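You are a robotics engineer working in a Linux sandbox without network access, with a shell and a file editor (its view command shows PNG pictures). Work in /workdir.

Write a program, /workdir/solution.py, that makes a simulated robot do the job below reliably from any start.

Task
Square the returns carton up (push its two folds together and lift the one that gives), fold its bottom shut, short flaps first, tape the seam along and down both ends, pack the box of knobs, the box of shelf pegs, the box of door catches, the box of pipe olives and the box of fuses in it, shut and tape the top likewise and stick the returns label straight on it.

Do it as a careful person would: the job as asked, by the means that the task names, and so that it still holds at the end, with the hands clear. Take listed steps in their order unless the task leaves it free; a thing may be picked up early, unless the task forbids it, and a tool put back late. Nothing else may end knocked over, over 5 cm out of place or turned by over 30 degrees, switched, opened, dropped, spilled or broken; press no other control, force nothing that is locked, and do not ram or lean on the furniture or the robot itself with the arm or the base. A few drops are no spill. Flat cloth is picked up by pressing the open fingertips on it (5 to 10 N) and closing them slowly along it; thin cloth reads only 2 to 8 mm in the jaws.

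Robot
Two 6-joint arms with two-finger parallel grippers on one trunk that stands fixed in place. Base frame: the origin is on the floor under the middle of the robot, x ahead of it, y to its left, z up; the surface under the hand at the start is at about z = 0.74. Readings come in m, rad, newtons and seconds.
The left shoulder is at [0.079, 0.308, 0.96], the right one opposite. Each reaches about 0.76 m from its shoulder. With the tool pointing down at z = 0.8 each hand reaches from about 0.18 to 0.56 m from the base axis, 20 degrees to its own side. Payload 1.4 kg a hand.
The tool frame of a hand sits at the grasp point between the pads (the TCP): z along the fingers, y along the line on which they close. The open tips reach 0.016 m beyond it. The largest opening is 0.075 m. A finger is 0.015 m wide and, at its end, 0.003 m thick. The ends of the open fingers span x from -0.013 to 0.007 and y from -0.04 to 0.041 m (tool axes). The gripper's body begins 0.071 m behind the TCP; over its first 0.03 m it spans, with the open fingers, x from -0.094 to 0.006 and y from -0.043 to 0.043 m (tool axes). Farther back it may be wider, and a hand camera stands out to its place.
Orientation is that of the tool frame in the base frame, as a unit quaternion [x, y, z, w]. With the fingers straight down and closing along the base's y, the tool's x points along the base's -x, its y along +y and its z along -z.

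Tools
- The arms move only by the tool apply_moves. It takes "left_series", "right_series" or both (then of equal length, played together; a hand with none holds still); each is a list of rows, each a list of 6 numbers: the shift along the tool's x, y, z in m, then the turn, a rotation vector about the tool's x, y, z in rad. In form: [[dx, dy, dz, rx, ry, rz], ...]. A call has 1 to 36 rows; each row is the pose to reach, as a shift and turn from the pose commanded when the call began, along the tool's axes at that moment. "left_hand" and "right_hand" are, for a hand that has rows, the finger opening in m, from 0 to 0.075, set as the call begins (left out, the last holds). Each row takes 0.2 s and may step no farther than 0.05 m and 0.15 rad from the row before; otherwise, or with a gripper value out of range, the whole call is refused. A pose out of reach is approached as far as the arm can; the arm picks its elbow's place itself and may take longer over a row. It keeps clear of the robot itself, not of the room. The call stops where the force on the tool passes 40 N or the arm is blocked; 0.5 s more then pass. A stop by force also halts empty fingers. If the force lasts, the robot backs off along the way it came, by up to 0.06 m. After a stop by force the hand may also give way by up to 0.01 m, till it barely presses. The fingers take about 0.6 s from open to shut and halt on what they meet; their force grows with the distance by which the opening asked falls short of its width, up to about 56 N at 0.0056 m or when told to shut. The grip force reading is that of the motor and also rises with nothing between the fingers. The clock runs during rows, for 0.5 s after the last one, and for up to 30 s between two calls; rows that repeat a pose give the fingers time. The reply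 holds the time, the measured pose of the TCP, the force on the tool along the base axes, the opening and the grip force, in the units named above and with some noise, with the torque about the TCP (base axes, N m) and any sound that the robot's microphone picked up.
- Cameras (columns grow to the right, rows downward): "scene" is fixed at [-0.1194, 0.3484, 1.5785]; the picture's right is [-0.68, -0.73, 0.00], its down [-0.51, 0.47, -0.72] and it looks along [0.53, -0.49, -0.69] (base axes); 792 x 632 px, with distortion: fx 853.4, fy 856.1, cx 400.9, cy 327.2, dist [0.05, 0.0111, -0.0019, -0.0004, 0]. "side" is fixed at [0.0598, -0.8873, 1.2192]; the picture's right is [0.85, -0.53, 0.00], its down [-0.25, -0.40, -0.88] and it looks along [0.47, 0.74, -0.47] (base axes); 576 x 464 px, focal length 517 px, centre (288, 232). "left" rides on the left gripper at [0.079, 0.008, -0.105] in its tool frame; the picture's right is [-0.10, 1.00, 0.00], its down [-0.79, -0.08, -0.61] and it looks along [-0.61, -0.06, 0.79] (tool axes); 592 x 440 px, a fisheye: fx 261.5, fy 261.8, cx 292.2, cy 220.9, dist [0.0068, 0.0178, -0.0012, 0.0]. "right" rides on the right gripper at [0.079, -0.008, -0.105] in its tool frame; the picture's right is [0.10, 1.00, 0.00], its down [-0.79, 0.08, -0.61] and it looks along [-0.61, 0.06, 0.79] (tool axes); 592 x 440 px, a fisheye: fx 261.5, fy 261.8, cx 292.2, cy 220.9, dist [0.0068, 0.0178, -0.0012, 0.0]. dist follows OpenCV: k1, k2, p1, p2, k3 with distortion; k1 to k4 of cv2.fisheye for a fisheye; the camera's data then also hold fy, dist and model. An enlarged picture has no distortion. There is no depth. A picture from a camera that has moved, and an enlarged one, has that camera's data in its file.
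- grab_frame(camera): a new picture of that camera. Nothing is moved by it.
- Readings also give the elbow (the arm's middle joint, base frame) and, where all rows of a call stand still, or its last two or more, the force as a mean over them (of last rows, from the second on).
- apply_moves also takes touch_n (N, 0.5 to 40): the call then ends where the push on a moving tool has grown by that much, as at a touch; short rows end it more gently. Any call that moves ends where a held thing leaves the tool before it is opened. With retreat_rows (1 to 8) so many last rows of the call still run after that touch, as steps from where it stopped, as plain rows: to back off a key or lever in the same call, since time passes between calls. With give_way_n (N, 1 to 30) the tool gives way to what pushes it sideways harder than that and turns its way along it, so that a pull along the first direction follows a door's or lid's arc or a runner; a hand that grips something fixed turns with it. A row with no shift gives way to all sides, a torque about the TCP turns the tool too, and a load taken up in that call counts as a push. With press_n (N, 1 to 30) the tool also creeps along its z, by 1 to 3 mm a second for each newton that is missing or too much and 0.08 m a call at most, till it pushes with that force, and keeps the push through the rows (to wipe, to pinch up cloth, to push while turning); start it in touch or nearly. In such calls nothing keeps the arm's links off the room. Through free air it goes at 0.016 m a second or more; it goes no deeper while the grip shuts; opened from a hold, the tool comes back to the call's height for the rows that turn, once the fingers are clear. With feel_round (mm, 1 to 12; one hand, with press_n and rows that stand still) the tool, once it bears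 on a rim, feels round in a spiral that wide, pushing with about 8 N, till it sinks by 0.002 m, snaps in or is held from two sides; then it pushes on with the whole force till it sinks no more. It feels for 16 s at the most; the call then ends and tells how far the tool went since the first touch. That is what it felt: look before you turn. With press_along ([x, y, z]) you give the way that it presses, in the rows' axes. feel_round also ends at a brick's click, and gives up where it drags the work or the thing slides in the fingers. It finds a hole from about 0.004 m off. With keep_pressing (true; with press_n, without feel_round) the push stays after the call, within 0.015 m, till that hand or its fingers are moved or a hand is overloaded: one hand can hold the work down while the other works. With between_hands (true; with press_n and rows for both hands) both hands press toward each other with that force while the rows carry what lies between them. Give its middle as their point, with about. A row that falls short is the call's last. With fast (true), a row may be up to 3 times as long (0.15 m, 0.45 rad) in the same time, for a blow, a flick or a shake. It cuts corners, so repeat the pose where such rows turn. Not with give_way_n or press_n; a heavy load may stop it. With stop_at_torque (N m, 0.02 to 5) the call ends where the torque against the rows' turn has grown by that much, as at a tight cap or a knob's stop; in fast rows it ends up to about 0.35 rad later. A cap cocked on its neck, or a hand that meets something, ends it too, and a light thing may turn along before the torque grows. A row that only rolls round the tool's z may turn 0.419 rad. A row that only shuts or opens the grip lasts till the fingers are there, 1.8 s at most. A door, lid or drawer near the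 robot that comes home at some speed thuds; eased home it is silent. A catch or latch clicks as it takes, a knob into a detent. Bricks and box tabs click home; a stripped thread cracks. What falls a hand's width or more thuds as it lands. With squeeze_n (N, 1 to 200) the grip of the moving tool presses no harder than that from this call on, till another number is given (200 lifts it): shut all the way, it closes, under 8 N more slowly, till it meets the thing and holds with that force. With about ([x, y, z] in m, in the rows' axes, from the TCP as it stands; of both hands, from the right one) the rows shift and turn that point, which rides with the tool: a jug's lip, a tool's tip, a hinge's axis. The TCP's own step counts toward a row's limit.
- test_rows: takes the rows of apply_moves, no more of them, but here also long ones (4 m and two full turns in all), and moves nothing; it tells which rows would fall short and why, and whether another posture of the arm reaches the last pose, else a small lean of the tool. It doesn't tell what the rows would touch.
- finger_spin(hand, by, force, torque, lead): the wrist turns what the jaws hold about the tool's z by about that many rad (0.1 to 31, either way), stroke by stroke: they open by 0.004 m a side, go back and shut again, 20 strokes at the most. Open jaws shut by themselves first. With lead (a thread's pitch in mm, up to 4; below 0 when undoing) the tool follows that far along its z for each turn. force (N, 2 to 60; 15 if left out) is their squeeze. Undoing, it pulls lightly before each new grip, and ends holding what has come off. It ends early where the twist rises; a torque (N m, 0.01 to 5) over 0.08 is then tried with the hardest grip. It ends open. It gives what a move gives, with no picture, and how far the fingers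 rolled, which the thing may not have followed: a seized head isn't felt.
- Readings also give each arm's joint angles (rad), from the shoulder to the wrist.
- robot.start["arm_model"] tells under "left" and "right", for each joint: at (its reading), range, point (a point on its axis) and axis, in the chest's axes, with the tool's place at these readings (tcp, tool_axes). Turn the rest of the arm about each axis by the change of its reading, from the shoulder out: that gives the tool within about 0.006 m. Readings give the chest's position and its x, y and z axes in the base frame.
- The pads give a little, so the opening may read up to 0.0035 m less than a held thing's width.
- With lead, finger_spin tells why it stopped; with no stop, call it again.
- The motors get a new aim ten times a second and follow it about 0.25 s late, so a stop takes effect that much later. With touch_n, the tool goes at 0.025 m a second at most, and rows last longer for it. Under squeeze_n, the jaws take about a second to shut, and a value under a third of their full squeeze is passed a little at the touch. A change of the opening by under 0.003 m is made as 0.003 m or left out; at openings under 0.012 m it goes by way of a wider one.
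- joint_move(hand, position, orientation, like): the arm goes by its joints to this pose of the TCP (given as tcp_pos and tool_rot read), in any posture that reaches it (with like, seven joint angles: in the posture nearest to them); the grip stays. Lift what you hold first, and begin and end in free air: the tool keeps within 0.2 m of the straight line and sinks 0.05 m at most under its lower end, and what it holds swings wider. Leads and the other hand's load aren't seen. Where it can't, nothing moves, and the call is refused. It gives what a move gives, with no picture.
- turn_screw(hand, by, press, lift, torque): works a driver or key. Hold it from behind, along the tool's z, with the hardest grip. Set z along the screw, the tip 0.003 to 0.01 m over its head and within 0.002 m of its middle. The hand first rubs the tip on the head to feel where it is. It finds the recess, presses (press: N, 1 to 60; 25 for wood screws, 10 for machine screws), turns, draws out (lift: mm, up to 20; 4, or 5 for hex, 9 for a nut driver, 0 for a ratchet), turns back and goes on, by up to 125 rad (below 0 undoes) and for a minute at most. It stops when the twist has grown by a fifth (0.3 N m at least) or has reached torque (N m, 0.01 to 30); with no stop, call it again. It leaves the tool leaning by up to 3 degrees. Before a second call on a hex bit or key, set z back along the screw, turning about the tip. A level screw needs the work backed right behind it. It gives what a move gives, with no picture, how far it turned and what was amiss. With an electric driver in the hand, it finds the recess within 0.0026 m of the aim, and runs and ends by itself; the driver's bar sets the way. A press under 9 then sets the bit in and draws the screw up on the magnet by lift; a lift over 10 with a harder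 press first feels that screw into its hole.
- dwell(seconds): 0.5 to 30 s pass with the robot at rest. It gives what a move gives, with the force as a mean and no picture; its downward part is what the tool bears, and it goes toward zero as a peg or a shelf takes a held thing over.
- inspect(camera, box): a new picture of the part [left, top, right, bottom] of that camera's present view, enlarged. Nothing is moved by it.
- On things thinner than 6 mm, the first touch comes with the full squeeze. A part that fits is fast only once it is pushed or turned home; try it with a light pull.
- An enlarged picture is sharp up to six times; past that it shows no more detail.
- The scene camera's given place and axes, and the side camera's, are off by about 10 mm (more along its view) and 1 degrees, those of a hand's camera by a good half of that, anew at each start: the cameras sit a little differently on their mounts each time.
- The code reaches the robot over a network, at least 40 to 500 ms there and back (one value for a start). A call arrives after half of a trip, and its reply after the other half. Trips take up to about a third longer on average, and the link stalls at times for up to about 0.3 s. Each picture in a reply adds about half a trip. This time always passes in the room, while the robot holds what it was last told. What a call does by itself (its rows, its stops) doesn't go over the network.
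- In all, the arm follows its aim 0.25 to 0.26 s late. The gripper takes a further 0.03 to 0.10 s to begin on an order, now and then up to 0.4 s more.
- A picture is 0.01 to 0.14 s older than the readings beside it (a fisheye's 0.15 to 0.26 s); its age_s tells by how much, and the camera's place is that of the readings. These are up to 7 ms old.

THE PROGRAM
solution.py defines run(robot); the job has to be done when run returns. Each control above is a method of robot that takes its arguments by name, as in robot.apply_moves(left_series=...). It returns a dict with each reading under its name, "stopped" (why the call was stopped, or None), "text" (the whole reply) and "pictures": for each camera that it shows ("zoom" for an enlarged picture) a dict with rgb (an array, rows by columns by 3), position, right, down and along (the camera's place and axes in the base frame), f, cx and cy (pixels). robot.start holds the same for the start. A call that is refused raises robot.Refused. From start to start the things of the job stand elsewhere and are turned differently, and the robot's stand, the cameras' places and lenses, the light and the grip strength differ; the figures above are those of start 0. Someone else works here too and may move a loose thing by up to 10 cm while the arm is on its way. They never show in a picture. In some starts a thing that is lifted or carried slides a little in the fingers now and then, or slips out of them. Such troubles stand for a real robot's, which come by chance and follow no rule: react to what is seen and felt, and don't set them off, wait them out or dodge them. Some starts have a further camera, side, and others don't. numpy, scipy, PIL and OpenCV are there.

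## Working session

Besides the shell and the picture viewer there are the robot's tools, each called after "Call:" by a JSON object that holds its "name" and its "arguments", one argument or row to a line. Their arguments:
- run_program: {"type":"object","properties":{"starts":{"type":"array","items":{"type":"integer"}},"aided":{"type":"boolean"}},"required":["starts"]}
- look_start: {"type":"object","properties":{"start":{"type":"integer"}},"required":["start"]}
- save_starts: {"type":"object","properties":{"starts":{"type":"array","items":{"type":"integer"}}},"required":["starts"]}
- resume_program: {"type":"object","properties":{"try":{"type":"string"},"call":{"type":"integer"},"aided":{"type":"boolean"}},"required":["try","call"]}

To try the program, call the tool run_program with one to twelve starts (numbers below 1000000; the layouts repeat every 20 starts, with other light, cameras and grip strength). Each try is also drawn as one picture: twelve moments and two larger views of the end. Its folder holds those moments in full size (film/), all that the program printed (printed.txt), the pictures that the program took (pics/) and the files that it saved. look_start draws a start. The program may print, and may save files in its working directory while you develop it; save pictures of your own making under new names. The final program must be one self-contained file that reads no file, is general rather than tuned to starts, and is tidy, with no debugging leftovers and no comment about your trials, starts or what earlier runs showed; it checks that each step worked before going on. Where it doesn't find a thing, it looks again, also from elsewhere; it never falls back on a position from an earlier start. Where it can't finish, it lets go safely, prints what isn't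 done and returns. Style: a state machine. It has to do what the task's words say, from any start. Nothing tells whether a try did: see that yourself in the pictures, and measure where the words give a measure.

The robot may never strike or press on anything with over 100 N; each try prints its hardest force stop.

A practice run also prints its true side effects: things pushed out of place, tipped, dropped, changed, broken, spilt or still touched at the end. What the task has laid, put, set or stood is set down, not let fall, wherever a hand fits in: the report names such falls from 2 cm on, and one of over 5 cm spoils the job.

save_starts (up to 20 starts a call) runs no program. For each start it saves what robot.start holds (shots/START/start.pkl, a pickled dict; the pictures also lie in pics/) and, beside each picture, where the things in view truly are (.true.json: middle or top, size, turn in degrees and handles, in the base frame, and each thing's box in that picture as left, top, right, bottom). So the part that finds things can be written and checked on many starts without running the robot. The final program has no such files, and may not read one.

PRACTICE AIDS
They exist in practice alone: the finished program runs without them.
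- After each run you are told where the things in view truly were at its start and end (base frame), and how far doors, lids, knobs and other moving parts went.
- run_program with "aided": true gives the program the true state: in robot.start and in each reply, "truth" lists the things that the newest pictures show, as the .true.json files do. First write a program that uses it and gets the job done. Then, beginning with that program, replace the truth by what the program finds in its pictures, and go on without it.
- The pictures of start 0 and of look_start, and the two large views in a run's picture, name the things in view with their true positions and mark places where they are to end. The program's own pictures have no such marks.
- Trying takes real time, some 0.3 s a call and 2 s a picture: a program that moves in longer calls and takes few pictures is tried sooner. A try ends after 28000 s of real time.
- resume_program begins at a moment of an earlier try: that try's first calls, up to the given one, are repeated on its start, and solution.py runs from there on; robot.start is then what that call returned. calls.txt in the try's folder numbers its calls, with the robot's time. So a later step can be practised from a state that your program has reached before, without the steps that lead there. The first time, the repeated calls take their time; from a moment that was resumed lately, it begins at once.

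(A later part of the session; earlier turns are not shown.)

```bash
cd /workdir && cat src/g_bench.py src/h_survey.py
```

```text
# ----------------------------------------------------------------------------
# What all steps share: looking, making way, picking up and putting down.
# ----------------------------------------------------------------------------
class Moved(Trouble):
    """A thing is not where it was when the step was planned."""


def best(score, why, least=0.0):
    """The index of the best of some choices, if that is good enough."""
    k = int(np.argmax(score))
    note(f"  plan {why}: {score[k]:.4f} ({int((score > least).sum())} of {len(score)})")  # DEV
    if score[k] < least:
        raise Trouble(f"the arms can't {why}")
    return k


def hovering(T, by=0.06):
    """A tool drawn off its work, half up and half back."""
    return shifted(T, times(by, unit(Z - axis(T, 2))))


def gazes(target, distances):
    """Tool poses from which a hand's camera has a point in plain sight, beside the fingers."""
    azimuth, height, roll, far = choices(rad(np.arange(0, 360, 20)), rad([28, 42, 56, 70, 84]),
                                         rad(np.arange(0, 360, 30)), distances)
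    ray = aimed(azimuth, math.pi / 2 - height, roll)
    return pose(target - times(far, ray[..., 2]), ray @ rot(X, rad(-22))) @ inv(HAND_CAMERA)


class Bench(Motion):
    """The robot at its bench, and what it knows of the things there."""

    def __init__(self, robot):
        super().__init__(robot)
        self.things = {}
        self.holding = {}

    @property
    def carton(self):
        return self.eyes.carton

    def enter(self, name, thing):
        """Notes where a thing lies."""
        self.things[name] = thing
        self.room[name] = thing.bounds()

    def screens(self, *but):
        """What may hide a thing from a camera."""
        return self.blocks((*FIXTURES, "card", "unseen", *but))

    def swept(self, hand, poses, width=0.0):
        """The balls of an arm in all of some poses."""
        middles, radii = self.arms[hand].balls(self.arms[hand].linkage.inverse(poses.reshape(-1, 4, 4))[0], width)
        return middles.reshape(-1, 3), np.tile(radii, len(middles))

    def vantage(self, hand, target, other, distances=(0.3, 0.38, 0.46), worth=None):
        """A pose near the present one from which to look at a point, clear of the other arm's balls."""
        arm = self.arms[hand]
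        poses = gazes(target, distances)
        room = self.rate(hand, poses, arm.width, held=arm.held, other=other)
        Q = arm.linkage.inverse(poses[:, 0])[0]
        score = 60 * np.minimum(room, 0.03) - 0.5 * joint_distance(Q, arm.joints) + 0.8 * axis(poses[:, 0], 2) @ -Z
        if worth:
            score[room > 0.01] += worth(Q[room > 0.01], poses[room > 0.01, 0])
        return poses[best(np.where(room > 0.01, score + 100, -1), "get a view"), 0]

    def approach(self, hand, poses, width=None, margin=0.025):
        """Takes a hand to the first of some poses, and the other arm out of the way of all of them."""
        idle = self.arms[OTHER[hand]]
        swept = self.swept(hand, poses, max(self.arms[hand].width, width or 0))
        goals = {hand: poses.reshape(-1, 4, 4)[0]}
        if off_balls(*idle.balls(), *swept) < 0.04 or gaps_of(idle.balls(), self.blocks(FIXTURES)) < 0.02:
            goals = {idle.hand: self.vantage(idle.hand, origin(self.carton.T), (swept[0], swept[1] + 0.02)), **goals}
        self.travel(goals, None if width is None else {hand: width}, margin)

    def stand_back(self, target=None, hands=HANDS):
        """Takes hands to where they see the carton, or a point."""
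        target = origin(self.carton.T) if target is None else target
        goals = {}
        for hand in hands:
            other = OTHER[hand]
            balls = self.swept(other, goals[other], OPEN) if other in goals else self.arms[other].balls()
            side = 1 if hand == "left" else -1
            goals[hand] = self.vantage(hand, target, balls, worth=lambda Q, T: 3 * np.minimum(
                side * (origin(T)[:, 1] - target[1]), 0.2))
        self.travel(goals)

    def views(self, P, hands=HANDS):
        """New views of some points, from the fixed cameras and from the hands that face them."""
        views = [self.eyes.take(name, P) for name in self.eyes.fixed]
        for arm in map(self.arms.get, hands):
            rays = unit(at(inv(arm.linkage.camera(arm.joints)), P))
            if np.mean((rays[:, 2] > 0.55) & (rays[:, 1] < 0.3)) > 0.15:
                views.append(self.eyes.take(arm.hand))
        return views

    def watch(self, hands=HANDS, shapes=None):
        """Looks at the carton. Where it isn't as expected, searches for it, also in other shapes."""
        views, others = self.views(corners(self.carton.blocks()), hands), self.screens("carton")
        fit = self.eyes.fit(views, others)
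        self.show("watch", views, fit)  # DEV
        if fit.share < 0.55:
            views = [self.eyes.take(name) for name in self.eyes.fixed] + [view for view in views if view.camera in HANDS]
            fit = self.seek(views, others, shapes or [self.carton], fit)
        fit = self.unfold(views, others, fit)
        if fit.share < 0.5 or fit.count < 40:
            raise Trouble("the carton isn't seen")
        self.eyes.believe(fit)
        self.views_seen = views

    def seek(self, views, others, shapes, fit):
        """The best fit of the carton in any of some shapes, anywhere near."""
        loose = carton_doubt(0.01, 0.06, 0.05, dict.fromkeys(range(4), 0.15), height=0.003)
        known = self.eyes.carton, self.eyes.cov.copy()
        for shape in shapes:
            for guess in search(views[-3:], shape, 0.14, rad(np.arange(-36, 37, 4)), 3):
                self.eyes.expect(guess, loose)
                trial = self.eyes.fit(views, others, starts=(16, 4))
                if trial.evidence > fit.evidence + 10:
                    fit, known = trial, (guess, self.eyes.cov.copy())
        self.eyes.carton, self.eyes.cov = known
        self.show("seek", views, fit)  # DEV
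        return fit

    def unfold(self, views, others, fit):
        """A better fit, where one of the upper flaps stands otherwise than it was thought to."""
        met, carton = np.concatenate(fit.met), fit.thing
        for side in range(4):
            own = met[fit.part == 3 * side + 1]
            if len(own) < 6 or np.mean(own > 0.3) > 0.45:
                continue
            angles = rad(np.arange(-20, 116, 4))
            scores = [sum(evidence(Outline(view, carton.folded([side], angle), others).met(1.5)) for view in views)
                      for angle in angles]
            carton = carton.folded([side], angles[int(np.argmax(scores))])
        if max(abs(angle - fit.thing.flaps[key]) for key, angle in carton.flaps.items()) < rad(6):
            return fit
        known = self.eyes.carton, self.eyes.cov.copy()
        self.eyes.expect(carton, carton_doubt(0.004, 0.03, 0.03, dict.fromkeys(range(4), 0.06), height=0.002))
        trial = self.eyes.fit(views, others, starts=(8, 1))
        self.show("unfold", views, trial)  # DEV
        if trial.evidence > fit.evidence + 5:
            return trial
        self.eyes.carton, self.eyes.cov = known
        return fit

    def confirm_carton(self, hands=HANDS):
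        """Looks at the carton once more before touching it."""
        before = self.carton.T
        self.eyes.loosen(carton_doubt(0.003, 0.015, 0.005))
        self.watch(hands)
        distance, angle = gap(before, self.carton.T)
        if distance > 0.02 or angle > 0.15:
            raise Moved("the carton has moved")

    def find(self, name):
        """Searches the table for a thing, from one place after another."""
        thing = self.things[name]
        middle = at(thing.T, thing.heart)
        self.room.pop(name, None)
        for reach, offset in ((0.15, None), (0.2, NOWHERE), (0.7, 0.15 * Y), (0.7, -0.15 * Y)):
            if offset is not None:
                hand = "left" if middle[1] + offset[1] > -0.1 else "right"
                self.travel({hand: self.vantage(hand, middle + offset, self.arms[OTHER[hand]].balls())})
            views = [self.eyes.take(camera) for camera in (*self.eyes.fixed, *HANDS)]
            spans = [np.clip(middle[i] + vec(-reach, reach), *limits) for i, limits in enumerate(self.table)]
            found = self.eyes.locate(thing, views, *spans, self.screens())
            self.show("find " + name, views, self.eyes.last)  # DEV
            if found:
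                return self.enter(name, found)
        self.room[name] = thing.bounds()
        raise Trouble(f"the {name} can't be found")

    def confirm(self, name, hand):
        """Looks at a thing from close by, before it is touched or after it has been put down."""
        thing = self.things[name]
        views = self.views(corners(thing.bounds()), [hand])
        fit = self.eyes.refine(thing, views, doubt(0.005, 0.1), self.screens(name), starts=(30, 4, 1))
        self.show("confirm " + name, views, fit)  # DEV
        if fit.share > 0.38 and fit.count >= 12:
            self.enter(name, fit.thing.placed(level(fit.thing.T, origin(thing.T)[2])))
        else:
            self.find(name)
        distance, angle = gap(thing.T, self.things[name].T)
        return distance < 0.02 and angle < 0.3

    def pick(self, hand, name, grip, opening, skew=0.0):
        """Takes a thing with the tool at a pose in the thing's frame; a skewed grip turns it into line."""
        def place():
            return self.things[name].T @ pose(R=rot(Z, skew))

        self.approach(hand, chained(hovering(place() @ grip, 0.07), place() @ grip), opening)
        if not self.confirm(name, hand):
            raise Moved(f"the {name} has moved")
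        thing, arm, T = self.things[name], self.arms[hand], place() @ grip
        self.move({hand: chained(hovering(T, 0.045), T)})
        self.settle(hand)
        self.grip({hand: 0}, squeeze_n=thing.squeeze)
        width = abs(axis(grip, 1) @ (thing.size * (1, 1, 0)))
        if abs(arm.width - width) > 0.008:
            raise Trouble(f"the {hand} hand has missed the {name}")
        balls = thing.balls()
        arm.take(thing.weight, at(inv(grip), thing.middle), np.column_stack([at(inv(grip), balls[:, :3]), balls[:, 3]]))
        self.holding[hand] = name, grip, arm.width
        del self.room[name]
        self.move({hand: hovering(T, 0.05)})
        self.check_hold(hand)

    def check_hold(self, hand):
        name, _, width = self.holding[hand]
        if self.arms[hand].width < width - 0.008:
            raise Slipped(f"the {name} has left the {hand} hand")

    def release(self, hand, place, opening):
        """Opens the hand where the thing that it holds has come to rest."""
        name = self.holding.pop(hand)[0]
        self.arms[hand].let_go()
        self.grip({hand: opening})
        self.enter(name, self.things[name].placed(place))

    def put(self, hand, place, opening):
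        """Sets what a hand holds on the table."""
        name, grip, _ = self.holding[hand]
        T = place @ grip
        self.approach(hand, chained(hovering(T, 0.05), T), margin=0.018)
        self.check_hold(hand)
        self.move({hand: chained(raised(T, 0.02), raised(T, 0.008))})
        self.move({hand: raised(T, -0.003)}, speed=0.04)
        self.release(hand, place, opening)
        self.move({hand: chained(hovering(T, 0.03), hovering(T, 0.07))}, speed=0.15, hold=1)
        self.confirm(name, hand)

    def free_places(self, thing, places, margin, but=(), also=()):
        """Which of some places for a thing lie on the table, with a margin to everything else."""
        P = np.concatenate([at(T, np.hstack(choices(*[np.linspace(-1, 1, 5)] * 2, [0])) * half)
                            for T, half in thing.placed(pose()).bounds()])
        P = at(places[:, None], P)
        on = np.all([(P[..., i] > low + 0.005) & (P[..., i] < high - 0.005) for i, (low, high) in enumerate(self.table)], (0, 2))
        on[on] = off_blocks(P[on], [*self.blocks((*FIXTURES, *but)), *also]).min(1) > margin
        return on


# ----------------------------------------------------------------------------
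# The survey: the flat carton shows the arms' errors, then everything else is found.
# ----------------------------------------------------------------------------
GUN, LABEL = "tape gun", "label"
WORK_AREA = (0.1, 0.9), (-0.9, 0.45)


def step_in(profile, places, low, high):
    """Where, between two bounds, a profile rises most."""
    rise = np.correlate(np.pad(profile, 8, "edge"), np.sign(np.arange(-8, 9)), "valid")
    return float(places[np.argmax(np.where((places > low) & (places < high), rise, -np.inf))])


class Surveying(Bench):
    def survey(self):
        self.room = {**FIXTURES, "unseen": [block(pose((0.7, 0, TABLE)), 1.1, 3, 0.2), block(pose((0.9, 0, 1)), 0.56, 3, 0.6)]}
        for arm in self.arms.values():
            arm.linkage = AS_READ[arm.hand]
        self.find_flat_carton()
        views = self.calibrate()
        views += self.overview(vec(0.45, 0.14, TABLE), vec(0.48, -0.58, TABLE))
        views += [self.eyes.take(name) for name in self.eyes.fixed]
        for view in views[-len(self.eyes.fixed):]:
            if not self.learn_from(view) and view.camera == "scene" and len(Outline(view, self.carton).uv) > 60:
                raise Moved("the carton has moved")
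        self.eyes.pin()
        del self.room["unseen"]
        self.find_table([self.eyes.aligned(view) for view in views])
        self.find_things(views)

    def find_flat_carton(self):
        for attempt in range(2):
            view = self.eyes.take("scene")
            fits = []
            for guess in search([view], flat_carton(0.45, -0.25, -SHUT), 0.26, rad(np.arange(-49, 50, 3.5))):
                self.eyes.expect(guess, carton_doubt(0.03, 0.04, 0.003, dict.fromkeys(range(4), 0.01)))
                fits.append((self.eyes.fit([view], starts=(24, 4, 1)), guess))
            fit, guess = max(fits, key=lambda pair: pair[0].evidence)
            self.show("flat", [view], fit)  # DEV
            if fit.share > 0.65 and fit.count > 50:
                return self.eyes.believe(fit)
            self.travel({hand: pose((0.2, 0.55 * side, 1.0), aimed(side, 0.3)) for hand, side in zip(HANDS, (1, -1))})
        raise Trouble("the carton isn't seen")

    def learn_from(self, view):
        fit = self.eyes.fit([view], starts=(100, 10, 1))
        self.show("learn", [view], fit)  # DEV
        good = fit.count > 45 and fit.share > 0.62
        if good:
            self.eyes.believe(fit)
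        return good

    def calibrate(self):
        """Looks at the carton from the postures that tell most of the arms' errors."""
        views, learnt = [], dict.fromkeys(HANDS, 0)
        for turn in range(9):
            goals = {}
            for hand in HANDS[::1 if turn % 2 else -1]:
                side = 1 if hand == "left" else -1
                target = origin(self.carton.T) + 0.05 * side * Y
                other = self.swept(OTHER[hand], goals[OTHER[hand]], OPEN) if goals else None
                goals[hand] = self.vantage(hand, target, other, (0.27, 0.35, 0.43), lambda Q, T: (
                    (0.5 if turn else 0.05) * self.eyes.gains(hand, Q)
                    + 20 * np.minimum(side * (origin(T)[:, 1] - target[1]) - 0.02, 0)))
            self.travel(goals)
            self.robot.dwell(seconds=0.5)
            for hand in HANDS:
                views.append(self.eyes.take(hand))
                learnt[hand] += self.learn_from(views[-1])
            if min(learnt.values()) >= 5:
                return views
        raise Trouble("the hands' cameras don't make out the carton")

    def overview(self, *targets):
        """A view of a point from each hand."""
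        left = self.vantage("left", targets[0], None, (0.34, 0.42), lambda Q, T: 3 * axis(T, 2) @ -Z)
        right = self.vantage("right", targets[1], self.swept("left", left, OPEN), (0.34, 0.42), lambda Q, T: 3 * axis(T, 2) @ -Z)
        self.travel({"left": left, "right": right})
        views = [self.eyes.take(hand) for hand in HANDS]
        for view in views:
            self.learn_from(view)
        return views

    def find_table(self, views):
        """Finds the table's front edge and its ends, and the card that stands on it."""
        P = ground(*WORK_AREA, TABLE, 0.005)
        xs, ys = P[:, 0, 0], P[0, :, 1]
        wood = mosaic(views, P, WOOD)[0]
        middle = origin(self.carton.T)
        front = step_in(wood[:, np.abs(ys - middle[1]) < 0.45].mean(1), xs, 0, middle[0] - 0.02)
        across = wood[(xs > front + 0.02) & (xs < front + 0.35)].mean(0)
        self.table = (front, 0.9), (step_in(across, ys, -1, middle[1] - 0.35), step_in(-across, ys, middle[1] + 0.35, 1))
        parts, count = ndimage.label((mosaic(views, P, WHITE)[0] > 0.55) & (P[..., 0] > middle[0] + 0.1)
                                     & (np.abs(P[..., 1] - middle[1]) < 0.4))
        card = parts == 1 + np.argmax(np.bincount(parts.ravel(), minlength=2)[1:])
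        wide = np.flatnonzero(card.sum(0) > 2)
        if len(wide) > 20:
            x, y = xs[card[:, wide].argmax(0)], ys[wide]
            half = len(y) // 3
            slope = np.median((x[half:] - x[:-half]) / (y[half:] - y[:-half]))
            y = y[np.abs(x - slope * y - np.median(x - slope * y)) < 0.02][[0, -1]].mean(), np.median(x - slope * y)
            foot = lying(y[1] + slope * y[0], y[0], TABLE, -math.atan(slope))
            self.room["card"] = [block(foot @ pose(R=rot(Y, rad(12))) @ pose((0.1, 0, 0.16)), 0.2, 0.46, 0.36)]
            note("card", origin(foot).round(3), deg(-math.atan(slope)).round())  # DEV
        note("table", np.round(self.table, 3).tolist())  # DEV

    def find_things(self, views):
        middle = origin(self.carton.T)
        (front, back), (right, left) = self.table
        wanted = [(GUN, Gun(), (right, middle[1] - 0.1))] + [(name, Box(name), (middle[1], left)) for name in BOXES]
        for name, thing, across in wanted + [(LABEL, Label(), (middle[1] + 0.1, left))]:
            found = self.eyes.locate(thing, views, (front, back), across, self.blocks((*FIXTURES, "carton")))
            self.show("locate " + name, views, self.eyes.last)  # DEV
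            if found:
                self.enter(name, found)
            else:
                self.things[name] = thing.placed(shifted(thing.T, vec(middle[0], np.mean(across), 0)))
        for name in [name for name in self.things if name not in self.room]:
            self.find(name)
        self.gun_home = self.things[GUN].T

    def enter(self, name, thing):
        if name == LABEL and axis(thing.T, 0)[0] < 0:
            thing = thing.placed(thing.T @ pose(R=rot(Z, math.pi)))
        super().enter(name, thing)
```

```bash
cd /workdir && cat old/exp/lib1.py old/exp/lib2.py old/exp/lib3.py old/exp/lib4.py old/d_gun.py
```

```text
def square(A,o,yaw):
    u=heading(yaw); v=np.cross(Z,u)
    def lean(k,out,x): return axes(u*math.sin(rad(k))+v*out-Z*math.cos(rad(k)),x=x)
    def poses(a,F,shift=0,down=None,off=0):
        D=o+(0.12+shift)*u+Z*0.0036; Af=D-0.24*u
        C=D+0.17*(u*math.cos(rad(a))+Z*math.sin(rad(a)))
        R=lean(np.interp(a,[2,20,45,90,120],[-2,-2,10,32,38]),0.1,-v)
        d=unit(Af-C) if down is None else -u*math.cos(rad(down))-Z*math.sin(rad(down))
        deep=np.interp(a,[2,14,45,100],[0.006,0.012,0.02,0.028]);p=C-R[:,1]*(0.003+0.2*deep+off)+R[:,2]*deep
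        L=tip(Af-(0.004+off)*u+Z*np.interp(a,[45,70],[0.003,0.012]),lean(np.interp(a,[14,100],[25,45]),0.2,-v))
        return A.loaded('left',L,-d@u*F*u-Z*np.interp(a,[30,60],[3,0]),TIP),A.loaded('right',tip(p,R),d*F,TIP)
    def go(P,**k): return A.move({'left':[p[0] for p in P],'right':[p[1] for p in P]},**k)
    L,R=poses(2,0,off=0.014)
    A.travel('left',shifted(L,0.035*Z),0);A.travel('right',shifted(R,0.03*Z),0)
    go([(L,shifted(R,-0.008*Z))],speed=0.05)
    go([poses(2,3)],speed=0.05);go([poses(2,16)],speed=0.06,turn=0.3)
    def Fa(a): return min(16,0.5/(0.1*math.sin(rad(min(a,65)))))
    def sh(a): return np.interp(a,[70,105],[0,0.03])
    def dn(a): return None if a<60 else a/2.4+np.interp(a,[60,105],[0,25])
    last=2
    for a in (45,105):
        go([poses(b,Fa(b),sh(b),dn(b)) for b in np.linspace(last,a,24)[1:]],speed=0.05);last=a
        snap(A,f'arc {a}','side')
    A.move({'left':[shifted(A.now['left'],-0.02*u+0.02*Z),shifted(A.now['left'],-0.13*u+0.13*Z)]},speed=0.1)
    A.move({'right':[poses(b,6,0.03,75)[1] for b in range(105,138,4)]},speed=0.05,hold=20)
    snap(A,'overbent','side')
    A.move({'right':[poses(b,np.interp(b,[90,136],[0,6]),0.03,75)[1] for b in range(137,86,-4)]},speed=0.05)
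    A.move({'right':shifted(A.aim['right'],0.04*Z+0.03*u)},speed=0.05)
    snap(A,'free','side'); A.robot.dwell(seconds=2); snap(A,'later','scene')
def true_frame(A):
    c=A.truth['returns carton'];u=heading(rad(c['yaw']));w=A.truth.get('returns carton left wall') or A.truth['returns carton right wall'];a=rad(w['now'])
    return pose(vec(*c['centre'])+0.085*(u*math.cos(a)+Z*math.sin(a)),rot(Z,rad(c['yaw'])))
def arc(C,side,angles,way=1,r=0.06,along=0.0):
    return [at(C.flap(1,side,rad(a)),(along,-0.004*way,r)) for a in angles]
def bent(C,sides,a):
    D=C.copy()
    for s in sides: D.flaps[1,s]=rad(a)
    return D
def fingers_for(A,h,C,side,sides,angles,way,**k):
    P=arc(C,side,angles,way,**k);scenes=[bent(C,sides,way*max(0,way*a+8)).blocks() for a in angles]
    push=way*C.wall(side)[:3,1];out=[]
    for c in [(rad(y),rad(l),rad(r)) for y in range(-180,180,20) for l in range(10,61,10) for r in range(-180,180,30)]:
        R=aimed(*c);r=[];T=[tip(p,R) for p in P]
        if reach(h,T+[T[0]@pose((0,0,-0.05)),shifted(T[0],-0.025*push)@pose((0,0,-0.05))])<0.06: continue
        for i,p in enumerate(P):
            A.room.things['carton']=scenes[i];r.append(A.rate(h,[T[i]],touching=('carton',),other=None,width=0))
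        out.append((min(r),0.004*min(R[:,2]@push,0.5),c,balls_of(h,np.array([inverse(h,t)[0] for t in T]),0)))
    A.room.things['carton']=C.blocks()
    return sorted(out,key=lambda o:-min(o[0],0.015)-o[1])[:150]
def fold_pair(A,C,sides,angles=(0,45,90,120),way=1,**k):
    L,R=(fingers_for(A,h,C,sides[h],sides.values(),angles,way,**k.get(h,{})) for h in HANDS)
    (l,r),s=best([(l,r) for l in L[::2] for r in R[::2]],lambda c:min(0.015,c[0][0],c[1][0],off_balls(*c[0][3],*c[1][3]).min()-0.01)+c[0][1]+c[1][1])
    note('==',np.degrees(l[2]).round(),np.degrees(r[2]).round(),l[0],r[0],s)
    R={'left':aimed(*l[2]),'right':aimed(*r[2])}
    def go(a,b,F=1.5,speed=0.06,**o):
        S=np.linspace(a,b,2+int(abs(b-a)/5))
        return A.move({h:[A.loaded(h,tip(p,R[h]),way*F*C.flap(1,sides[h],rad(s))[:3,1],TIP) for s,p in zip(S,arc(C,sides[h],S,way,**k.get(h,{})))] for h in HANDS},speed=speed,**o)
    def start(a):
        T={h:tip(arc(C,sides[h],[a],way,**k.get(h,{}))[0],R[h]) for h in HANDS}
        for h in ('right','left'): A.travel(h,T[h]@pose((0,0,-0.05)),0)
        A.move(T,speed=0.1)
    def angle():
        r=np.mean([k.get(h,{}).get('r',0.06) for h in HANDS])
        P=np.mean([at(inv(C.flap(1,sides[h],0))@A.now[h],TIP) for h in HANDS],0)
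        return deg(math.atan2(P[1],P[2])+math.atan(0.004/r)),math.hypot(P[1],P[2])
    def push(to,F=5,step=15):
        a=last=angle()[0]
        for i in range(14):
            b=min(to,a+step)
            go(max(a,min(last,b)),b,F,speed=0.08);a,r=angle();last=b
            note(f'   push to {b:.0f} F={F:.1f} -> {a:.0f} r={r:.3f}')
            if a>to-4: break
            F=np.clip(F+0.7*14*rad(b-a),0,12)
        return F
    return start,go,push
def pinch_pose(C,side,a,g,k,along=0.0,back=0.0,end=1):
    z=vec(math.sin(g),0,-math.cos(g))
    return C.flap(end,side,rad(a))@pose(vec(along,0,FLAP[side%2]-0.012)-back*z,axes(z,y=k*Y))
def plan_bend(A,C,side,angles,hands=HANDS,other=True):
    half=(WIDTH,LENGTH)[side%2]/2-0.02
    def sc(c):
        h,g,k,al=c;r=[]
        T=[pinch_pose(C,side,a,g,k,al) for a in angles];B=[pinch_pose(C,side,a,g,k,al,0.05) for a in (angles[0],0.6*angles[-1])]
        if reach(h,T+B)<0.12: return reach(h,T+B)-1
        for a,t in zip(angles,T):
            b=bent(C,[side],a).blocks();A.room.things['flap']=[b.pop(3*side+1)]
            A.room.things['carton']=b;r.append(A.rate(h,[t],width=0.02,other=other,gripping=('flap',)))
        return min(min(r),0.02)-0.002*abs(g)-0.03*abs(al)
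    c,s=best([(h,rad(g),k,al) for h in hands for g in range(-90,91,10) for k in(1,-1) for al in (0,-half/2,half/2,-np.sign(g)*half)],sc)
    note('== bend',side,c[0],round(deg(c[1])),c[2:],round(s,3));A.room.things['carton']=C.blocks();A.room.things.pop('flap',0)
    return c
def bend(A,C,side,angles,c,down=4,M=0.3,cam='side',rest=0):
    h,g,k,al=c;a0=deg(C.flaps[1,side])
    A.travel(h,pinch_pose(C,side,a0,g,k,al,0.045),0.05)
    A.move({h:pinch_pose(C,side,a0,g,k,al)},speed=0.08)
    A.grip(h,0,3,squeeze_n=40)
    last=a0
    for a in angles:
        way=np.sign(a-last);axis=-C.flap(1,side)[:3,0]
        A.move({h:[A.loaded(h,pinch_pose(C,side,b,g,k,al),-Z*down,twist=axis*way*M) for b in np.linspace(last,a,2+int(abs(a-last)/5))[1:]]},speed=0.05,turn=0.45);snap(A,f'bent {a}',cam);last=a
    A.move({h:pinch_pose(C,side,rest,g,k,al)},grip={h:0.06},speed=0.05)
    A.move({h:pinch_pose(C,side,rest,g,k,al,0.05)},speed=0.1);snap(A,'let go',cam)
    C.flaps[1,side]=rad(rest);A.room.things['carton']=C.blocks()
HOME={'left':pose((0.3,0.3,0.98),aimed(0,0.3)),'right':pose((0.28,-0.52,0.98),aimed(-0.7,0.3))}
def retrue(A,C):
    if A.robot.__class__.__name__!='Mock':
        D=true_carton(A);C.T,C.corner=D.T,D.corner
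    A.room.things['carton']=C.blocks()
def corners_of(C):
    return np.array([at(T,h*(i,j,k)) for T,h in C.blocks() for i in(-1,1) for j in (-1,1) for k in (-1,1)])
def stand_up(A,C,to,yaw,cam='side',lo=28,hi=70):
    far=-corners_of(C.copy(np.eye(4)))[:,2].min()
    E=vec(0,-0.087,-far);yaw0=yaw_of(C.T[:3,0]);E0=at(C.T,E);E0[2]=TABLE
    E1=vec(*to,TABLE)-0.087*heading(yaw+math.pi/2)
    def K(t):
        s=np.interp(t,[lo,hi],[0,1]);R=rot(Z,yaw0+s*wrap(yaw-yaw0))@rot(X,rad(90-t))
        return pose(E0+s*(E1-E0)-R@E+Z*np.interp(s,[0,0.2,0.8,1],[0,0.015,0.015,0]),R)
    def H(c,t,back=0):
        R=pinch_pose(C.copy(K(np.clip(t,lo,hi))),1,0,*c[1:])[:3,:3]
        return pose(pinch_pose(C.copy(K(t)),1,0,*c[1:])[:3,3]-back*R[:,2],R)
    checks=[(0,0.05),(0,0),(lo,0),((lo+hi)/2,0),(hi,0),(90,0),(90,0.04)]
    def sc(c):
        T=[H(c,*k) for k in checks];r=[]
        if reach(c[0],T)<0.08: return reach(c[0],T)-1
        for k,t in zip(checks,T):
            b=C.copy(K(k[0])).blocks();del b[4];A.room.things['carton']=b;r.append(A.rate(c[0],[t],other=None,width=0.04))
        return min(min(r),0.02)-0.004*abs(c[1])-0.05*abs(c[3])
    c,s=best([(h,rad(g),k,al) for h in HANDS for g in range(-60,61,10) for k in (1,-1) for al in(0,-0.03,0.03)],sc);note('== stand',c[0],deg(c[1]),c[2:],s)
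    h=c[0];A.room.things['carton']=C.blocks()
    A.travel(h,H(c,0,0.05),0.06)
    A.move({h:H(c,0)},speed=0.08)
    A.move({h:H(c,3)},grip={h:0.022},speed=0.03)
    A.move({h:[H(c,t) for t in np.linspace(3,lo,6)]},grip={h:0},squeeze_n=10,speed=0.06);snap(A,'lifted',cam)
    A.grip(h,0,2,squeeze_n=40)
    A.load[h]=(1.1,at(inv(H(c,lo)),K(lo)[:3,3]))
    A.move({h:[A.loaded(h,H(c,t)) for t in np.linspace(lo,hi,11)[1:-1]]},speed=0.1,turn=0.5);snap(A,'over',cam)
    A.load[h]=(0,vec(0,0,0))
    A.move({h:H(c,hi)},speed=0.04);snap(A,'down',cam)
    A.move({h:[H(c,t) for t in np.linspace(hi,90,6)]},grip={h:0.024},speed=0.06);snap(A,'laid',cam)
    A.move({h:H(c,90,0.04)},grip={h:0.06},speed=0.06);snap(A,'stood',cam)
    C.T=K(90);A.room.things['carton']=C.blocks();return h
def take_gun(A,G0,g):
    T=G0@g
    A.travel('right',shifted(T,0.07*Z),OPEN);A.move({'right':T},speed=0.1);A.settle({'right':T})
    A.grip('right',0,4,squeeze_n=200)
    A.load['right']=(4.0,at(inv(g),(-0.14,0.045,0)))
    A.held['right']=np.column_stack([at(inv(g),GUN_BALLS[:,:3]),GUN_BALLS[:,3]]);A.room.things.pop('gun',0)
    A.move({'right':A.loaded('right',shifted(T,0.06*Z))},speed=0.1)
TOP=0.0505+0.0036
def seam(C,s,off=0):
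    """roller centre and outward normal at path length s; 0 = start edge"""
    e=LENGTH/2+BOARD/2;q=0.02
    if s<0: a,p=0,vec(e,0,TOP+s)
    elif s<q: a,p=s/q*90,vec(e,0,TOP)
    elif s<q+2*e: a,p=90,vec(e-(s-q),0,TOP)
    elif s<2*q+2*e: a,p=90+(s-q-2*e)/q*90,vec(-e,0,TOP)
    else: a,p=180,vec(-e,0,TOP-(s-2*q-2*e))
    n=vec(math.cos(rad(a)),0,math.sin(rad(a)))
    return at(C.T,p+n*(ROLLER+off)),C.T[:3,:3]@n
END=0.04+LENGTH+BOARD
def hold_pose(C,x,lean,roll,h=0,y=0,k=1):
    R=C.T[:3,:3]@axes(vec(math.sin(lean),0,-math.cos(lean)),y=k*Y)
    return tip(at(C.T,(x,y,TOP+h)),R)
def gun_in_hand(A,g):
    A.load['right']=(4.0,at(inv(g),(-0.14,0.045,0)))
    A.held['right']=np.column_stack([at(inv(g),GUN_BALLS[:,:3]),GUN_BALLS[:,3]]);A.room.things.pop('gun',0)
def plan_hold(A,C,others,F=14,xs=(-0.06,-0.03,0,0.03,0.06),y=0.07):
    O=balls_of('right',np.array([inverse('right',T)[0] for T in others]),0.02,A.held['right'])
    def sc(c):
        T=tip(at(C.T,(c[0],y,TOP)),aimed(*c[1:]));U=shifted(T,0.04*Z)
        if reach('left',[T,U])<0.08: return -1
        Ld=A.loaded('left',T,-F*Z,TIP)
        if reach('left',[Ld])<0.03 or gap(Ld,T)[0]>0.095: return -1
        P=balls_of('left',inverse('left',T)[0],0)
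        return min(0.03,A.rate('left',[T],touching=('carton',),other=None,width=0),off_balls(np.repeat(P[0],len(others),0),P[1],O[0],O[1]).min() if 0 else min(off_balls(P[0],P[1],o[None],O[1])[0] for o in O[0]))-0.05*gap(Ld,T)[0]+0.05*c[0]
    c,s=best([(x,rad(a),rad(l),rad(r)) for x in xs for a in range(-160,1,20) for l in range(10,51,10) for r in range(-180,180,30)],sc)
    note('== side hold',c[0],np.degrees(c[1:]).round(),s)
    return tip(at(C.T,(c[0],y,TOP)),aimed(*c[1:]))
def lay_gun(A,G,g):
    T=G@g
    A.travel('right',shifted(T,0.05*Z),margin=0.015)
    A.move({'right':A.loaded('right',shifted(T,0.012*Z))},speed=0.08);A.load['right']=(0,vec(0,0,0))
    A.move({'right':shifted(T,-0.002*Z)},speed=0.04);A.grip('right',0.06,3);A.held['right']=NO_BALLS
    A.move({'right':shifted(T,0.08*Z)},speed=0.12)
    A.room.things['gun']=[block(G@pose((-0.14,0.05,0)),0.31,0.125,0.058)]
def squeeze_plan(A,C,paths,F):
    """paths: list of (centre, axis) of the squeeze line"""
    R={}
    for h,s in (('left',-1),('right',1)):
        def sc(c):
            Rr=aimed(*c);T=[tip(p+s*a*0.122,Rr) for p,a in paths]
            O=[shifted(T[0],s*paths[0][1]*0.025),shifted(T[-1],s*paths[-1][1]*0.025)]
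            if reach(h,T+O)<0.1: return -1
            if reach(h,[A.loaded(h,t,-s*a*F,TIP) for t,(p,a) in zip(T,paths)])<0.05: return -1
            r=[]
            for t,(p,a) in zip(T,paths):
                A.room.things['carton']=[block(pose(p,axes(Z,x=a)),0.2436,0.3,0.3)]
                r.append(A.rate(h,[t],touching=('carton',),other=None,width=0))
            return min(min(r),0.012)+0.01*(-s*Rr[:,2]@paths[0][1])
        c,v=best([(rad(y),rad(l),rad(r)) for y in range(-180,180,15) for l in range(20,81,10) for r in range(-180,180,30)],sc)
        note('== squeeze',h,np.degrees(c).round(),v);R[h]=aimed(*c)
    A.room.things['carton']=C.blocks()
    def at_(p,a,F=0,off=0): return {h:A.loaded(h,tip(p+s*a*(0.122+off),R[h]),-s*a*F+Z*(0.55 if F>2 else 0),TIP) for h,s in (('left',-1),('right',1))}
    return at_


# ----------------------------------------------------------------------------
# The tape gun. Its frame: origin in the roller's middle, x from the handle to the roller,
# y toward the roll, z up when it lies on its side plate.
# ----------------------------------------------------------------------------
GUN_HEIGHT = 0.029
ROLLER = 0.012
HANDLE_Y = 0.0335


def gun_at_work(p, way, tilt):
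    """The gun with its roller at p and its handle leading along way, raised by tilt."""
    x = -(way * math.cos(tilt) + Z * math.sin(tilt))
    y = Z * math.cos(tilt) - way * math.sin(tilt)
    return pose(p, np.column_stack([x, y, np.cross(x, y)]))


def handle_grip(along, lean, side=1):
    """The tool in the gun's frame, leaning toward the roller, its camera on the roller's side or (-1) not."""
    return pose((along, HANDLE_Y, 0), axes(vec(math.sin(lean), 0, -math.cos(lean)), x=side * X))


GUN_BALLS = np.array([(0, 0, z, 0.013) for z in (-0.016, 0.016)] + [(-0.035, 0.015, 0, 0.026)]
                     + [(-0.106 + 0.027 * math.cos(a), 0.059 + 0.027 * math.sin(a), 0, 0.031) for a in np.arange(6) * math.pi / 3]
                     + [(x, HANDLE_Y, 0, 0.018) for x in (-0.18, -0.215, -0.25, -0.282)])
```

```bash
cd /workdir && for f in e17 e21 e22 e24 e26 e27 e28 e29 e30 e31; do echo "#### $f"; cat old/exp/$f.py; done; cat mk.sh go.sh tr.sh see.sh last.sh m.py
```

```text
#### e17
def run(robot):
    A=resume(robot,'017',18); start5(A)
    C=Carton(pose((0.431,-0.187,0.827),rot(Z,rad(-89))@rot(X,rad(90))),rad(86))
    A.room.things['carton']=C.blocks()
    A.travel('right',HOME['right'])
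    h=stand_up(A,C,(0.42,-0.2),rad(-60));retrue(A,C)
    A.travel(h,HOME[h])
    c=plan_bend(A,C,0,(0,25,45));bend(A,C,0,(12,25,45),c,rest=30);retrue(A,C)
    c=plan_bend(A,C,2,(0,25,45));bend(A,C,2,(45,),c,rest=30);retrue(A,C)
    A.travel(c[0],HOME[c[0]]);snap(A,'end','scene')
#### e21
def run(robot):
    A=resume(robot,'025',79); start5(A);A.resync('right')
    C=Carton(pose((0.395,-0.197,0.876),rot(Z,rad(-52))),rad(85));C=bent(C,SHORT,20)
    A.room.things['carton']=C.blocks()
    start,go,push=fold_pair(A,C,{'right':0,'left':2},(10,45,90,130),left=dict(r=0.065),right=dict(r=0.065))
    go(50,140,4,speed=0.1);go(140,146,7);robot.dwell(seconds=1.5);snap(A,f'146','side')
    go(140,50,0,speed=0.1);snap(A,'back','scene')
    C=Carton(pose((0.391,-0.190,0.876),rot(Z,rad(-52))),rad(88));retrue(A,C);C=bent(C,SHORT,88)
    A.room.things['carton']=C.blocks()
    A.travel('right',HOME['right']);A.travel('left',HOME['left'])
    for s in (1,3):
        c=plan_bend(A,C,s,(0,35,68));bend(A,C,s,(30,70),c,rest=42,down=5,M=0.45);retrue(A,C);A.travel(c[0],HOME[c[0]])
    start,go,push=fold_pair(A,C,{'right':3,'left':1},(25,45,65,90),left=dict(r=0.068),right=dict(r=0.068))
    start(25)
    go(25,65,4);snap(A,'55','side')
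    go(65,90,5);snap(A,'90','side')
    go(90,90,8);snap(A,'90 hard','side');robot.dwell(seconds=2)
    go(90,30,0);snap(A,'back','side');robot.dwell(seconds=1);snap(A,'later','scene')
#### e22
def run(robot):
    A=resume(robot,'029',124); G0=start5(A)
    C=Carton(pose((0.401,-0.185,0.876),rot(Z,rad(-52))),rad(88));C=bent(bent(C,SHORT,90),LONG,52)
    A.room.things['carton']=C.blocks()
    A.travel('left',HOME['left'])
    g=shifted(handle_grip(-0.19,rad(22)),-0.002*Z);RP=inv(g)[:3,3];d=-C.T[:3,0]
    take_gun(A,G0,g);snap(A,'gun','right');note(A.truth.get('red tape gun'))
    x0=-0.03
    c,s=best([(rad(l),k) for l in range(10,41,5) for k in(1,-1)],lambda c:min(A.rate('left',[hold_pose(C,x0,c[0],0,h,k=c[1])],width=OPEN,gripping=('carton',),other=None) for h in(0,0.07)))
    note('== hold',c,s)
    def L(h=0,F=0): return A.loaded('left',hold_pose(C,x0,c[0],0,h,k=c[1]),-F*Z,TIP)
    A.travel('left',L(0.07),OPEN)
    A.move({'left':[L(0.045,2),L(0.02,10),L(0,18)]},speed=0.05);snap(A,'held','side')
    C=bent(C,LONG,90);A.room.things['carton']=C.blocks()
    def G(s,t,F=0,off=0):
        p,n=seam(C,s,off);return A.loaded('right',gun_at_work(p,d,rad(t))@g,-F*n,RP)
    for s,t in((-0.055,120),(-0.055,110),(-0.055,100),(0,100),(0.02,95),(0.05,90)):
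        T=gun_at_work(seam(C,s)[0],d,rad(t))@g
        note('==',s,t,round(inverse('right',T)[1],2),round(A.rate('right',[T],touching=('carton',)),3))
    def show(l,s):
        zoom_at(A,'side',seam(C,s)[0],0.25,l);note('roller',(at(inv(C.T)@A.now['right'],RP)*1000).round(),A.truth.get('red tape gun')); 
    T=gun_at_work(seam(C,-0.06,0.03)[0],d,rad(110))@g
    A.travel('right',T);A.settle({'right':T});show('before',-0.03)
    A.move({'right':G(-0.06,110,5)},speed=0.05,hold=4);show('pressed',-0.03)
    A.move({'right':G(-0.02,110,5)},speed=0.04);show('up',-0.03)
    A.move({'right':G(0.0,110,4)},speed=0.04);show('up',-0.03)
    A.move({'right':[G(0.01,105,5),G(0.02,100,6),G(0.05,95,6)]},speed=0.04);show('over',0);snap(A,'along','scene')
#### e24
def run(robot):
    A=resume(robot,'034',150); G0=start5(A)
    C=Carton(pose((0.407,-0.181,0.876),rot(Z,rad(-52))),rad(88));C=bent(bent(C,SHORT,90),LONG,90)
    A.room.things['carton']=C.blocks()
    g=shifted(handle_grip(-0.19,rad(22)),-0.002*Z);RP=inv(g)[:3,3];d=-C.T[:3,0];gun_in_hand(A,g)
    def L(h=0,F=0): return A.loaded('left',hold_pose(C,-0.03,rad(35),0,h),-F*Z,TIP)
    def N(x,z,t): return gun_at_work(at(C.T,(x,0,z)),d,rad(t))@g
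    def P(x,z,t,Fx=0,Fz=0): return A.loaded('right',N(x,z,t),d*Fx-Z*Fz,RP)
    def where(): p=at(inv(C.T)@A.now['right'],RP);note('roller',(p*1000).round());return p
    def show(l,x,cam='side',s=0.2):
        zoom_at(A,cam,at(C.T,(x,0,0.05)),s,l);where()
    for z in (0.062,0.066,0.07,0.074):
        A.move({'right':P(0.124,z,100,3)},speed=0.03)
        if where()[0]<0.117: break
    show('edge',0.12)
    A.move({'right':P(0.105,0.06,95,2,4)},speed=0.03);show('on',0.12)
    A.move({'right':P(0.075,0.06,85,2,8)},speed=0.03);show('on',0.1)
    H=plan_hold(A,C,[N(*k) for k in((0.07,0.06,85),(0.0,0.06,55),(-0.12,0.06,35),(-0.135,0,30),(-0.135,0,70))])
    A.move({'left':[L(0,0),L(0.05)]},speed=0.1);show('left off',0.1)
    A.travel('left',shifted(H,0.035*Z),0,margin=0.012);A.move({'left':[H,A.loaded('left',H,-14*Z,TIP)]},speed=0.08)
    A.move({'right':[P(0.03,0.06,70,2,7),P(-0.02,0.06,55,2,7)]},speed=0.05);show('mid',0.02,s=0.3)
    A.move({'right':[P(-0.06,0.06,45,2,6),P(-0.105,0.06,35,2,6)]},speed=0.05);show('end',-0.08,'scene',0.3)
#### e26
def run(robot):
    A=resume(robot,'038',171); G0=start5(A)
    C=Carton(pose((0.407,-0.183,0.876),rot(Z,rad(-52))),rad(88));C=bent(bent(C,SHORT,90),LONG,90)
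    A.room.things['carton']=C.blocks()
    g=shifted(handle_grip(-0.19,rad(22)),-0.002*Z);RP=inv(g)[:3,3];d=-C.T[:3,0];gun_in_hand(A,g)
    def N(x,z,t,y=0.009): return gun_at_work(at(C.T,(x,y,z)),d,rad(t))@g
    def P(x,z,t,Fx=0,Fz=0): return A.loaded('right',N(x,z,t),d*Fx-Z*Fz,RP)
    def where(): p=at(inv(C.T)@A.now['right'],RP);note('roller',(p*1000).round());return p
    def show(l):
        snap(A,l,'left');where()
    def cut(): return 'snap' in str(A.reply.get('heard',''))or'cut' in str(A.reply.get('heard',''))
    x=where()[0]
    A.move({'right':P(x,-0.003,25,-5)},speed=0.03);x=where()[0]
    for t,z,F in ((45,0,4),(55,0,5),(65,0,6),(75,0,6),(75,-0.008,9)):
        A.move({'right':P(x,z,t,-F)},speed=0.05,turn=0.4);x=where()[0]
        if t>60: show('tilt')
        if cut(): return show('cut')
    A.move({'right':[P(x,0,75),P(-0.18,0,60),P(-0.19,0.06,60)]},speed=0.05);show('off')
    for z in (0.08,0.1,0.12,0.15):
        A.move({'right':P(-0.19,z,60)},speed=0.05);where()
        if cut(): return show('cut')
#### e27
def run(robot):
    A=resume(robot,'039',174); G0=start5(A)
    C=Carton(pose((0.414,-0.185,0.876),rot(Z,rad(-48))),rad(90));C=bent(bent(C,SHORT,90),LONG,90)
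    A.room.things['carton']=C.blocks()
    g=shifted(handle_grip(-0.19,rad(22)),-0.002*Z);d=-C.T[:3,0];gun_in_hand(A,g)
    A.move({'right':[shifted(A.now['right'],0.025*d),shifted(A.now['right'],0.03*d+0.07*Z)]},speed=0.08)
    A.move({'left':[A.now['left'],shifted(A.now['left'],0.06*Z)]},speed=0.1)
    A.travel('left',HOME['left']);snap(A,'taped','scene')
    lay_gun(A,G0,g);snap(A,'gun down','right');note(A.truth.get('red tape gun'))
    a=C.T[:3,0];p=at(C.T,(0,0.055,-0.02))
    a1=heading(rad(-60));p1=p+0.085*Z-0.05*C.T[:3,1];p2=p1-0.06*Z
    S=squeeze_plan(A,C,[(p,a),(p1,a1),(p2,a1)],6)
    for h,T in S(p,a,0,0.025).items(): A.travel(h,T,0)
    A.settle(S(p,a,0,0.025));snap(A,'beside','side')
    A.move(S(p,a),speed=0.05);A.move(S(p,a,6),speed=0.05);snap(A,'squeezed','side')
    for s in (0.3,0.6,1):
        A.move(S(p+(p1-p)*s,unit(a+(a1-a)*s),6),speed=0.05);snap(A,f'lift {s}','side')
    A.move(S(p2,a1,6),speed=0.05);snap(A,'down','side')
    A.move(S(p2,a1,0,0.02),speed=0.05);snap(A,'free','scene')
#### e28
def true_pose(A):
    c=A.truth['returns carton'];return c
def run(robot):
    A=resume(robot,'040',185); G0=start5(A)
    C=Carton(pose((0.411,-0.188,0.876),rot(Z,rad(-48))),rad(90));C=bent(bent(C,SHORT,90),LONG,90)
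    A.room.things['carton']=C.blocks()
    a=C.T[:3,0];y=C.T[:3,1];p=at(C.T,(0,-0.04,-0.02))
    P=[p+h*Z+d*y for h,d in ((0.02,0.012),(0.04,0.03),(0.052,0.045),(0.06,0.055),(0.066,0.06),(0.04,0.06),(0.005,0.06))]
    S=squeeze_plan(A,C,[(p,a),(P[4],a),(P[-1],a)],9)
    for h,T in S(p,a,0,0.025).items(): A.travel(h,T,0)
    A.settle(S(p,a,0,0.025))
    A.move(S(p,a),speed=0.05);A.move(S(p,a,9),speed=0.05);snap(A,'squeezed','side')
    for q in P:
        A.move(S(q,a,9),speed=0.04);zoom_at(A,'side',p+0.03*Z,0.35,f'lift')
    A.move(S(q,a,0,0.02),speed=0.05);snap(A,'free','scene')
#### e29
def run(robot):
    A=resume(robot,'040',185); G0=start5(A)
    C=Carton(pose((0.411,-0.188,0.876),rot(Z,rad(-48))),rad(90));C=bent(bent(C,SHORT,90),LONG,90)
    A.room.things['carton']=C.blocks()
    a=C.T[:3,0];y=C.T[:3,1];p=at(C.T,(0,-0.033,-0.032))
    a1=heading(rad(-62));y1=np.cross(Z,a1);end=vec(0.40,-0.15,TABLE+0.086)+0.033*y1
    up=[p+h*Z+d*y for h,d in ((0.025,0.015),(0.045,0.035),(0.068,0.05))]
    corner=end-0.12*y1;corner[2]=TABLE;r=math.hypot(0.12,0.086)
    arc_=[corner+(r-0.008)*(Z*math.cos(rad(t))+y1*math.sin(rad(t))) for t in (-12,0,12,24,36,46,54)]
    over=arc_[0].copy();over[2]=up[-1][2]
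    S=squeeze_plan(A,C,[(p,a),(up[-1],a),(over,a1),(arc_[-1],a1)],9)
    for h,T in S(p,a,0,0.025).items(): A.travel(h,T,0)
    A.settle(S(p,a,0,0.025))
    def go(P,**k): A.move({h:[q[h] for q in P] for h in HANDS},**k)
    A.move(S(p,a),speed=0.05);A.move(S(p,a,9),speed=0.05)
    go([S(q,a,9) for q in up],speed=0.04);snap(A,'lifted','side')
    go([S(up[-1]+(over-up[-1])*s,unit(a+(a1-a)*s),9) for s in (0.33,0.66,1)],speed=0.06);snap(A,'carried','side')
    go([S(q,a1,9) for q in arc_[:3]],speed=0.04);snap(A,'rolling','side')
    go([S(q,a1,9) for q in arc_[3:]],speed=0.04);snap(A,'rolled','side')
    A.move(S(arc_[-1],a1,0,0.02),speed=0.05);snap(A,'free','scene')
#### e30
def run(robot):
    A=resume(robot,'040',185); G0=start5(A)
    C=Carton(pose((0.411,-0.188,0.876),rot(Z,rad(-48))),rad(90));C=bent(bent(C,SHORT,90),LONG,90)
    A.room.things['carton']=C.blocks()
    zoom_at(A,'scene',(0.72,-0.3,0.85),0.3,'card')
    Lb=pose((0.53,0.105,0.815),rot(Z,0))
    A.room.things['feeder']=[block(pose((0.556,0.105,0.777)),0.106,0.12,0.074)]
    def H(c,x,z=0): return tip(at(Lb,(x,0,z)),axes(X*math.cos(c[0])-Z*math.sin(c[0]),y=c[1]*Z))
    c,s=best([(rad(p),k) for p in (10,15,20,25) for k in(1,-1)],lambda c:min(0.01,A.rate('left',[H(c,-0.04),H(c,-0.09),H(c,-0.06,0.08)],touching=('feeder',),width=0.03))-0.01*c[0]);note('== label',c,s)
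    A.travel('left',H(c,-0.085),0.03,margin=0.012);A.settle({'left':H(c,-0.085)});snap(A,'before','left')
    A.move({'left':H(c,-0.04)},speed=0.05);A.settle({'left':H(c,-0.04)});snap(A,'in','left');zoom_at(A,'scene',Lb[:3,3],0.2,'in')
    A.grip('left',0,3,squeeze_n=30);snap(A,'shut','left')
    for x,z in ((-0.045,0.02),(-0.055,0.045),(-0.07,0.08),(-0.08,0.14)):
        A.move({'left':H(c,x,z)},speed=0.04);snap(A,'peel','left');note(A.truth.get('returns label'))
    zoom_at(A,'scene',Lb[:3,3]+0.1*Z,0.3,'up');zoom_at(A,'side',Lb[:3,3]+0.12*Z,0.3,'up')
#### e31
def run(robot):
    A=resume(robot,'043',205); G0=start5(A)
    C=Carton(pose((0.414,-0.189,0.876),rot(Z,rad(-48))),rad(90));C=bent(bent(C,SHORT,90),LONG,90)
    A.room.things['carton']=C.blocks()
    y=0.04
    def H(x,z,p): return C.T@tip(vec(x,y,0.053+z),axes(X*math.cos(rad(p))-Z*math.sin(rad(p)),y=Z))
    def show(l): zoom_at(A,'scene',at(C.T,(0,y,0.06)),0.22,l);note(A.truth.get('returns label'))
    def F(c,x,z=0,f=0,dy=0): return A.loaded('right',tip(at(C.T,(x,y+dy,0.053+z)),aimed(*c)),-f*Z,TIP)
    A.travel('left',H(-0.035,0.08,10));A.settle({'left':H(-0.035,0.08,10)})
    c,s=best([(rad(a),rad(l),rad(r)) for a in range(-60,140,20) for l in range(10,51,10) for r in range(-180,180,30)],
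        lambda c:min(0.015,A.rate('right',[F(c,0.03),F(c,0.03,0.04)],touching=('carton',),other=H(-0.04,0.005,30),width=0),A.rate('right',[F(c,-0.05)],touching=('carton',),other=None,width=0))-0.01*c[1]);note('== press',np.degrees(c),s)
    A.move({'left':H(-0.035,0.04,10)},speed=0.04);show('touch')
    A.move({'left':H(-0.038,0.022,18)},speed=0.04);show('lower')
    A.move({'left':H(-0.04,0.006,30)},speed=0.04);show('low')
    A.travel('right',F(c,0.03,0.04),0,margin=0.015);A.move({'right':[F(c,0.03),F(c,0.03,0,6)]},speed=0.05);show('pressed')
    A.grip('left',0.012,3);show('open')
    A.move({'left':H(-0.085,0.012,25)},speed=0.03);show('out')
    A.move({'left':H(-0.14,0.08,20)},speed=0.1);show('away')
    A.move({'right':[F(c,0.03,0,3),F(c,-0.05,0,3)]},speed=0.04);show('wiped')
    A.move({'right':[F(c,-0.05),F(c,-0.05,0.08)]},speed=0.1);show('done');snap(A,'','right')
#!/bin/bash
# usage: mk.sh exp.py   -> solution.py = library + dev helpers + experiment
cd /workdir; cat src/[a-y]_*.py src/dev.py "$@" > solution.py && python3 -m py_compile solution.py
#!/bin/bash
# go.sh exp.py : build and dry-run
cd /workdir; ./mk.sh exp/lib1.py exp/lib2.py exp/lib3.py exp/lib4.py "$@" && python3 mock.py ${ST:-5} | tail -${N:-8}; grep "==" tmp/mock/trace.txt | grep -v "carton \[" | cut -c1-120
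#!/bin/bash
# tr.sh [run] [tail lines] : dev trace of a run
d=$(ls -dt /workdir/runs/${1}* | head -1); tail -n ${2:-40} $d/trace.txt | cut -c1-${3:-210}
#!/bin/bash
# see.sh RUN [npics] [lines] : trace + montage
cd /workdir; date +%H:%M; ./tr.sh $1 ${3:-60} 400 | sed 's/inside.*|//; s/ a=\[[^]]*\]//g; s/ [a-z][bt]f=-*[01]\b//g; s/\[ */[/g; s/  */ /g; s/\. / /g; s/\.\]/]/g' | cut -c1-${W:-150}; ./m.py -r $1 -s ${S:-0.55} -l ${2:-8} -c ${C:-4} >/dev/null
#!/bin/bash
ls -d /workdir/runs/* | tail -${1:-1} | head -1
#!/usr/bin/env python3
# m.py [-r run] [-s scale] [-c cols] picnumbers... -> tmp/a.png
import sys,glob,argparse
sys.path.insert(0,'/workdir')
from tools_montage import *
ap=argparse.ArgumentParser();ap.add_argument('-r',default=None);ap.add_argument('-s',type=float,default=0.6);ap.add_argument('-c',type=int,default=3);ap.add_argument('-o',default='a');ap.add_argument('-k',default='');ap.add_argument('-l',type=int,default=0);ap.add_argument('n',nargs='*')
a=ap.parse_args()
run=sorted(glob.glob(f'/workdir/runs/{a.r or ""}*'))[-1]
fs=sorted(glob.glob(run+'/pics/*.png'),key=lambda f:int(f.split('/')[-1].split('_')[0]))
if a.n: fs=[f for n in a.n for f in fs if int(f.split('/')[-1].split('_')[0])==int(n)]
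else: fs=[f for f in fs if not f.split('/')[-1].startswith('000')]
fs=[f for f in fs if a.k in f.split('/')[-1]]
if a.l: fs=fs[-a.l:]
montage(fs,f'/workdir/tmp/{a.o}.png',a.c,a.s,[f.split('/')[-1][:-4] for f in fs]);print(run,len(fs))
```

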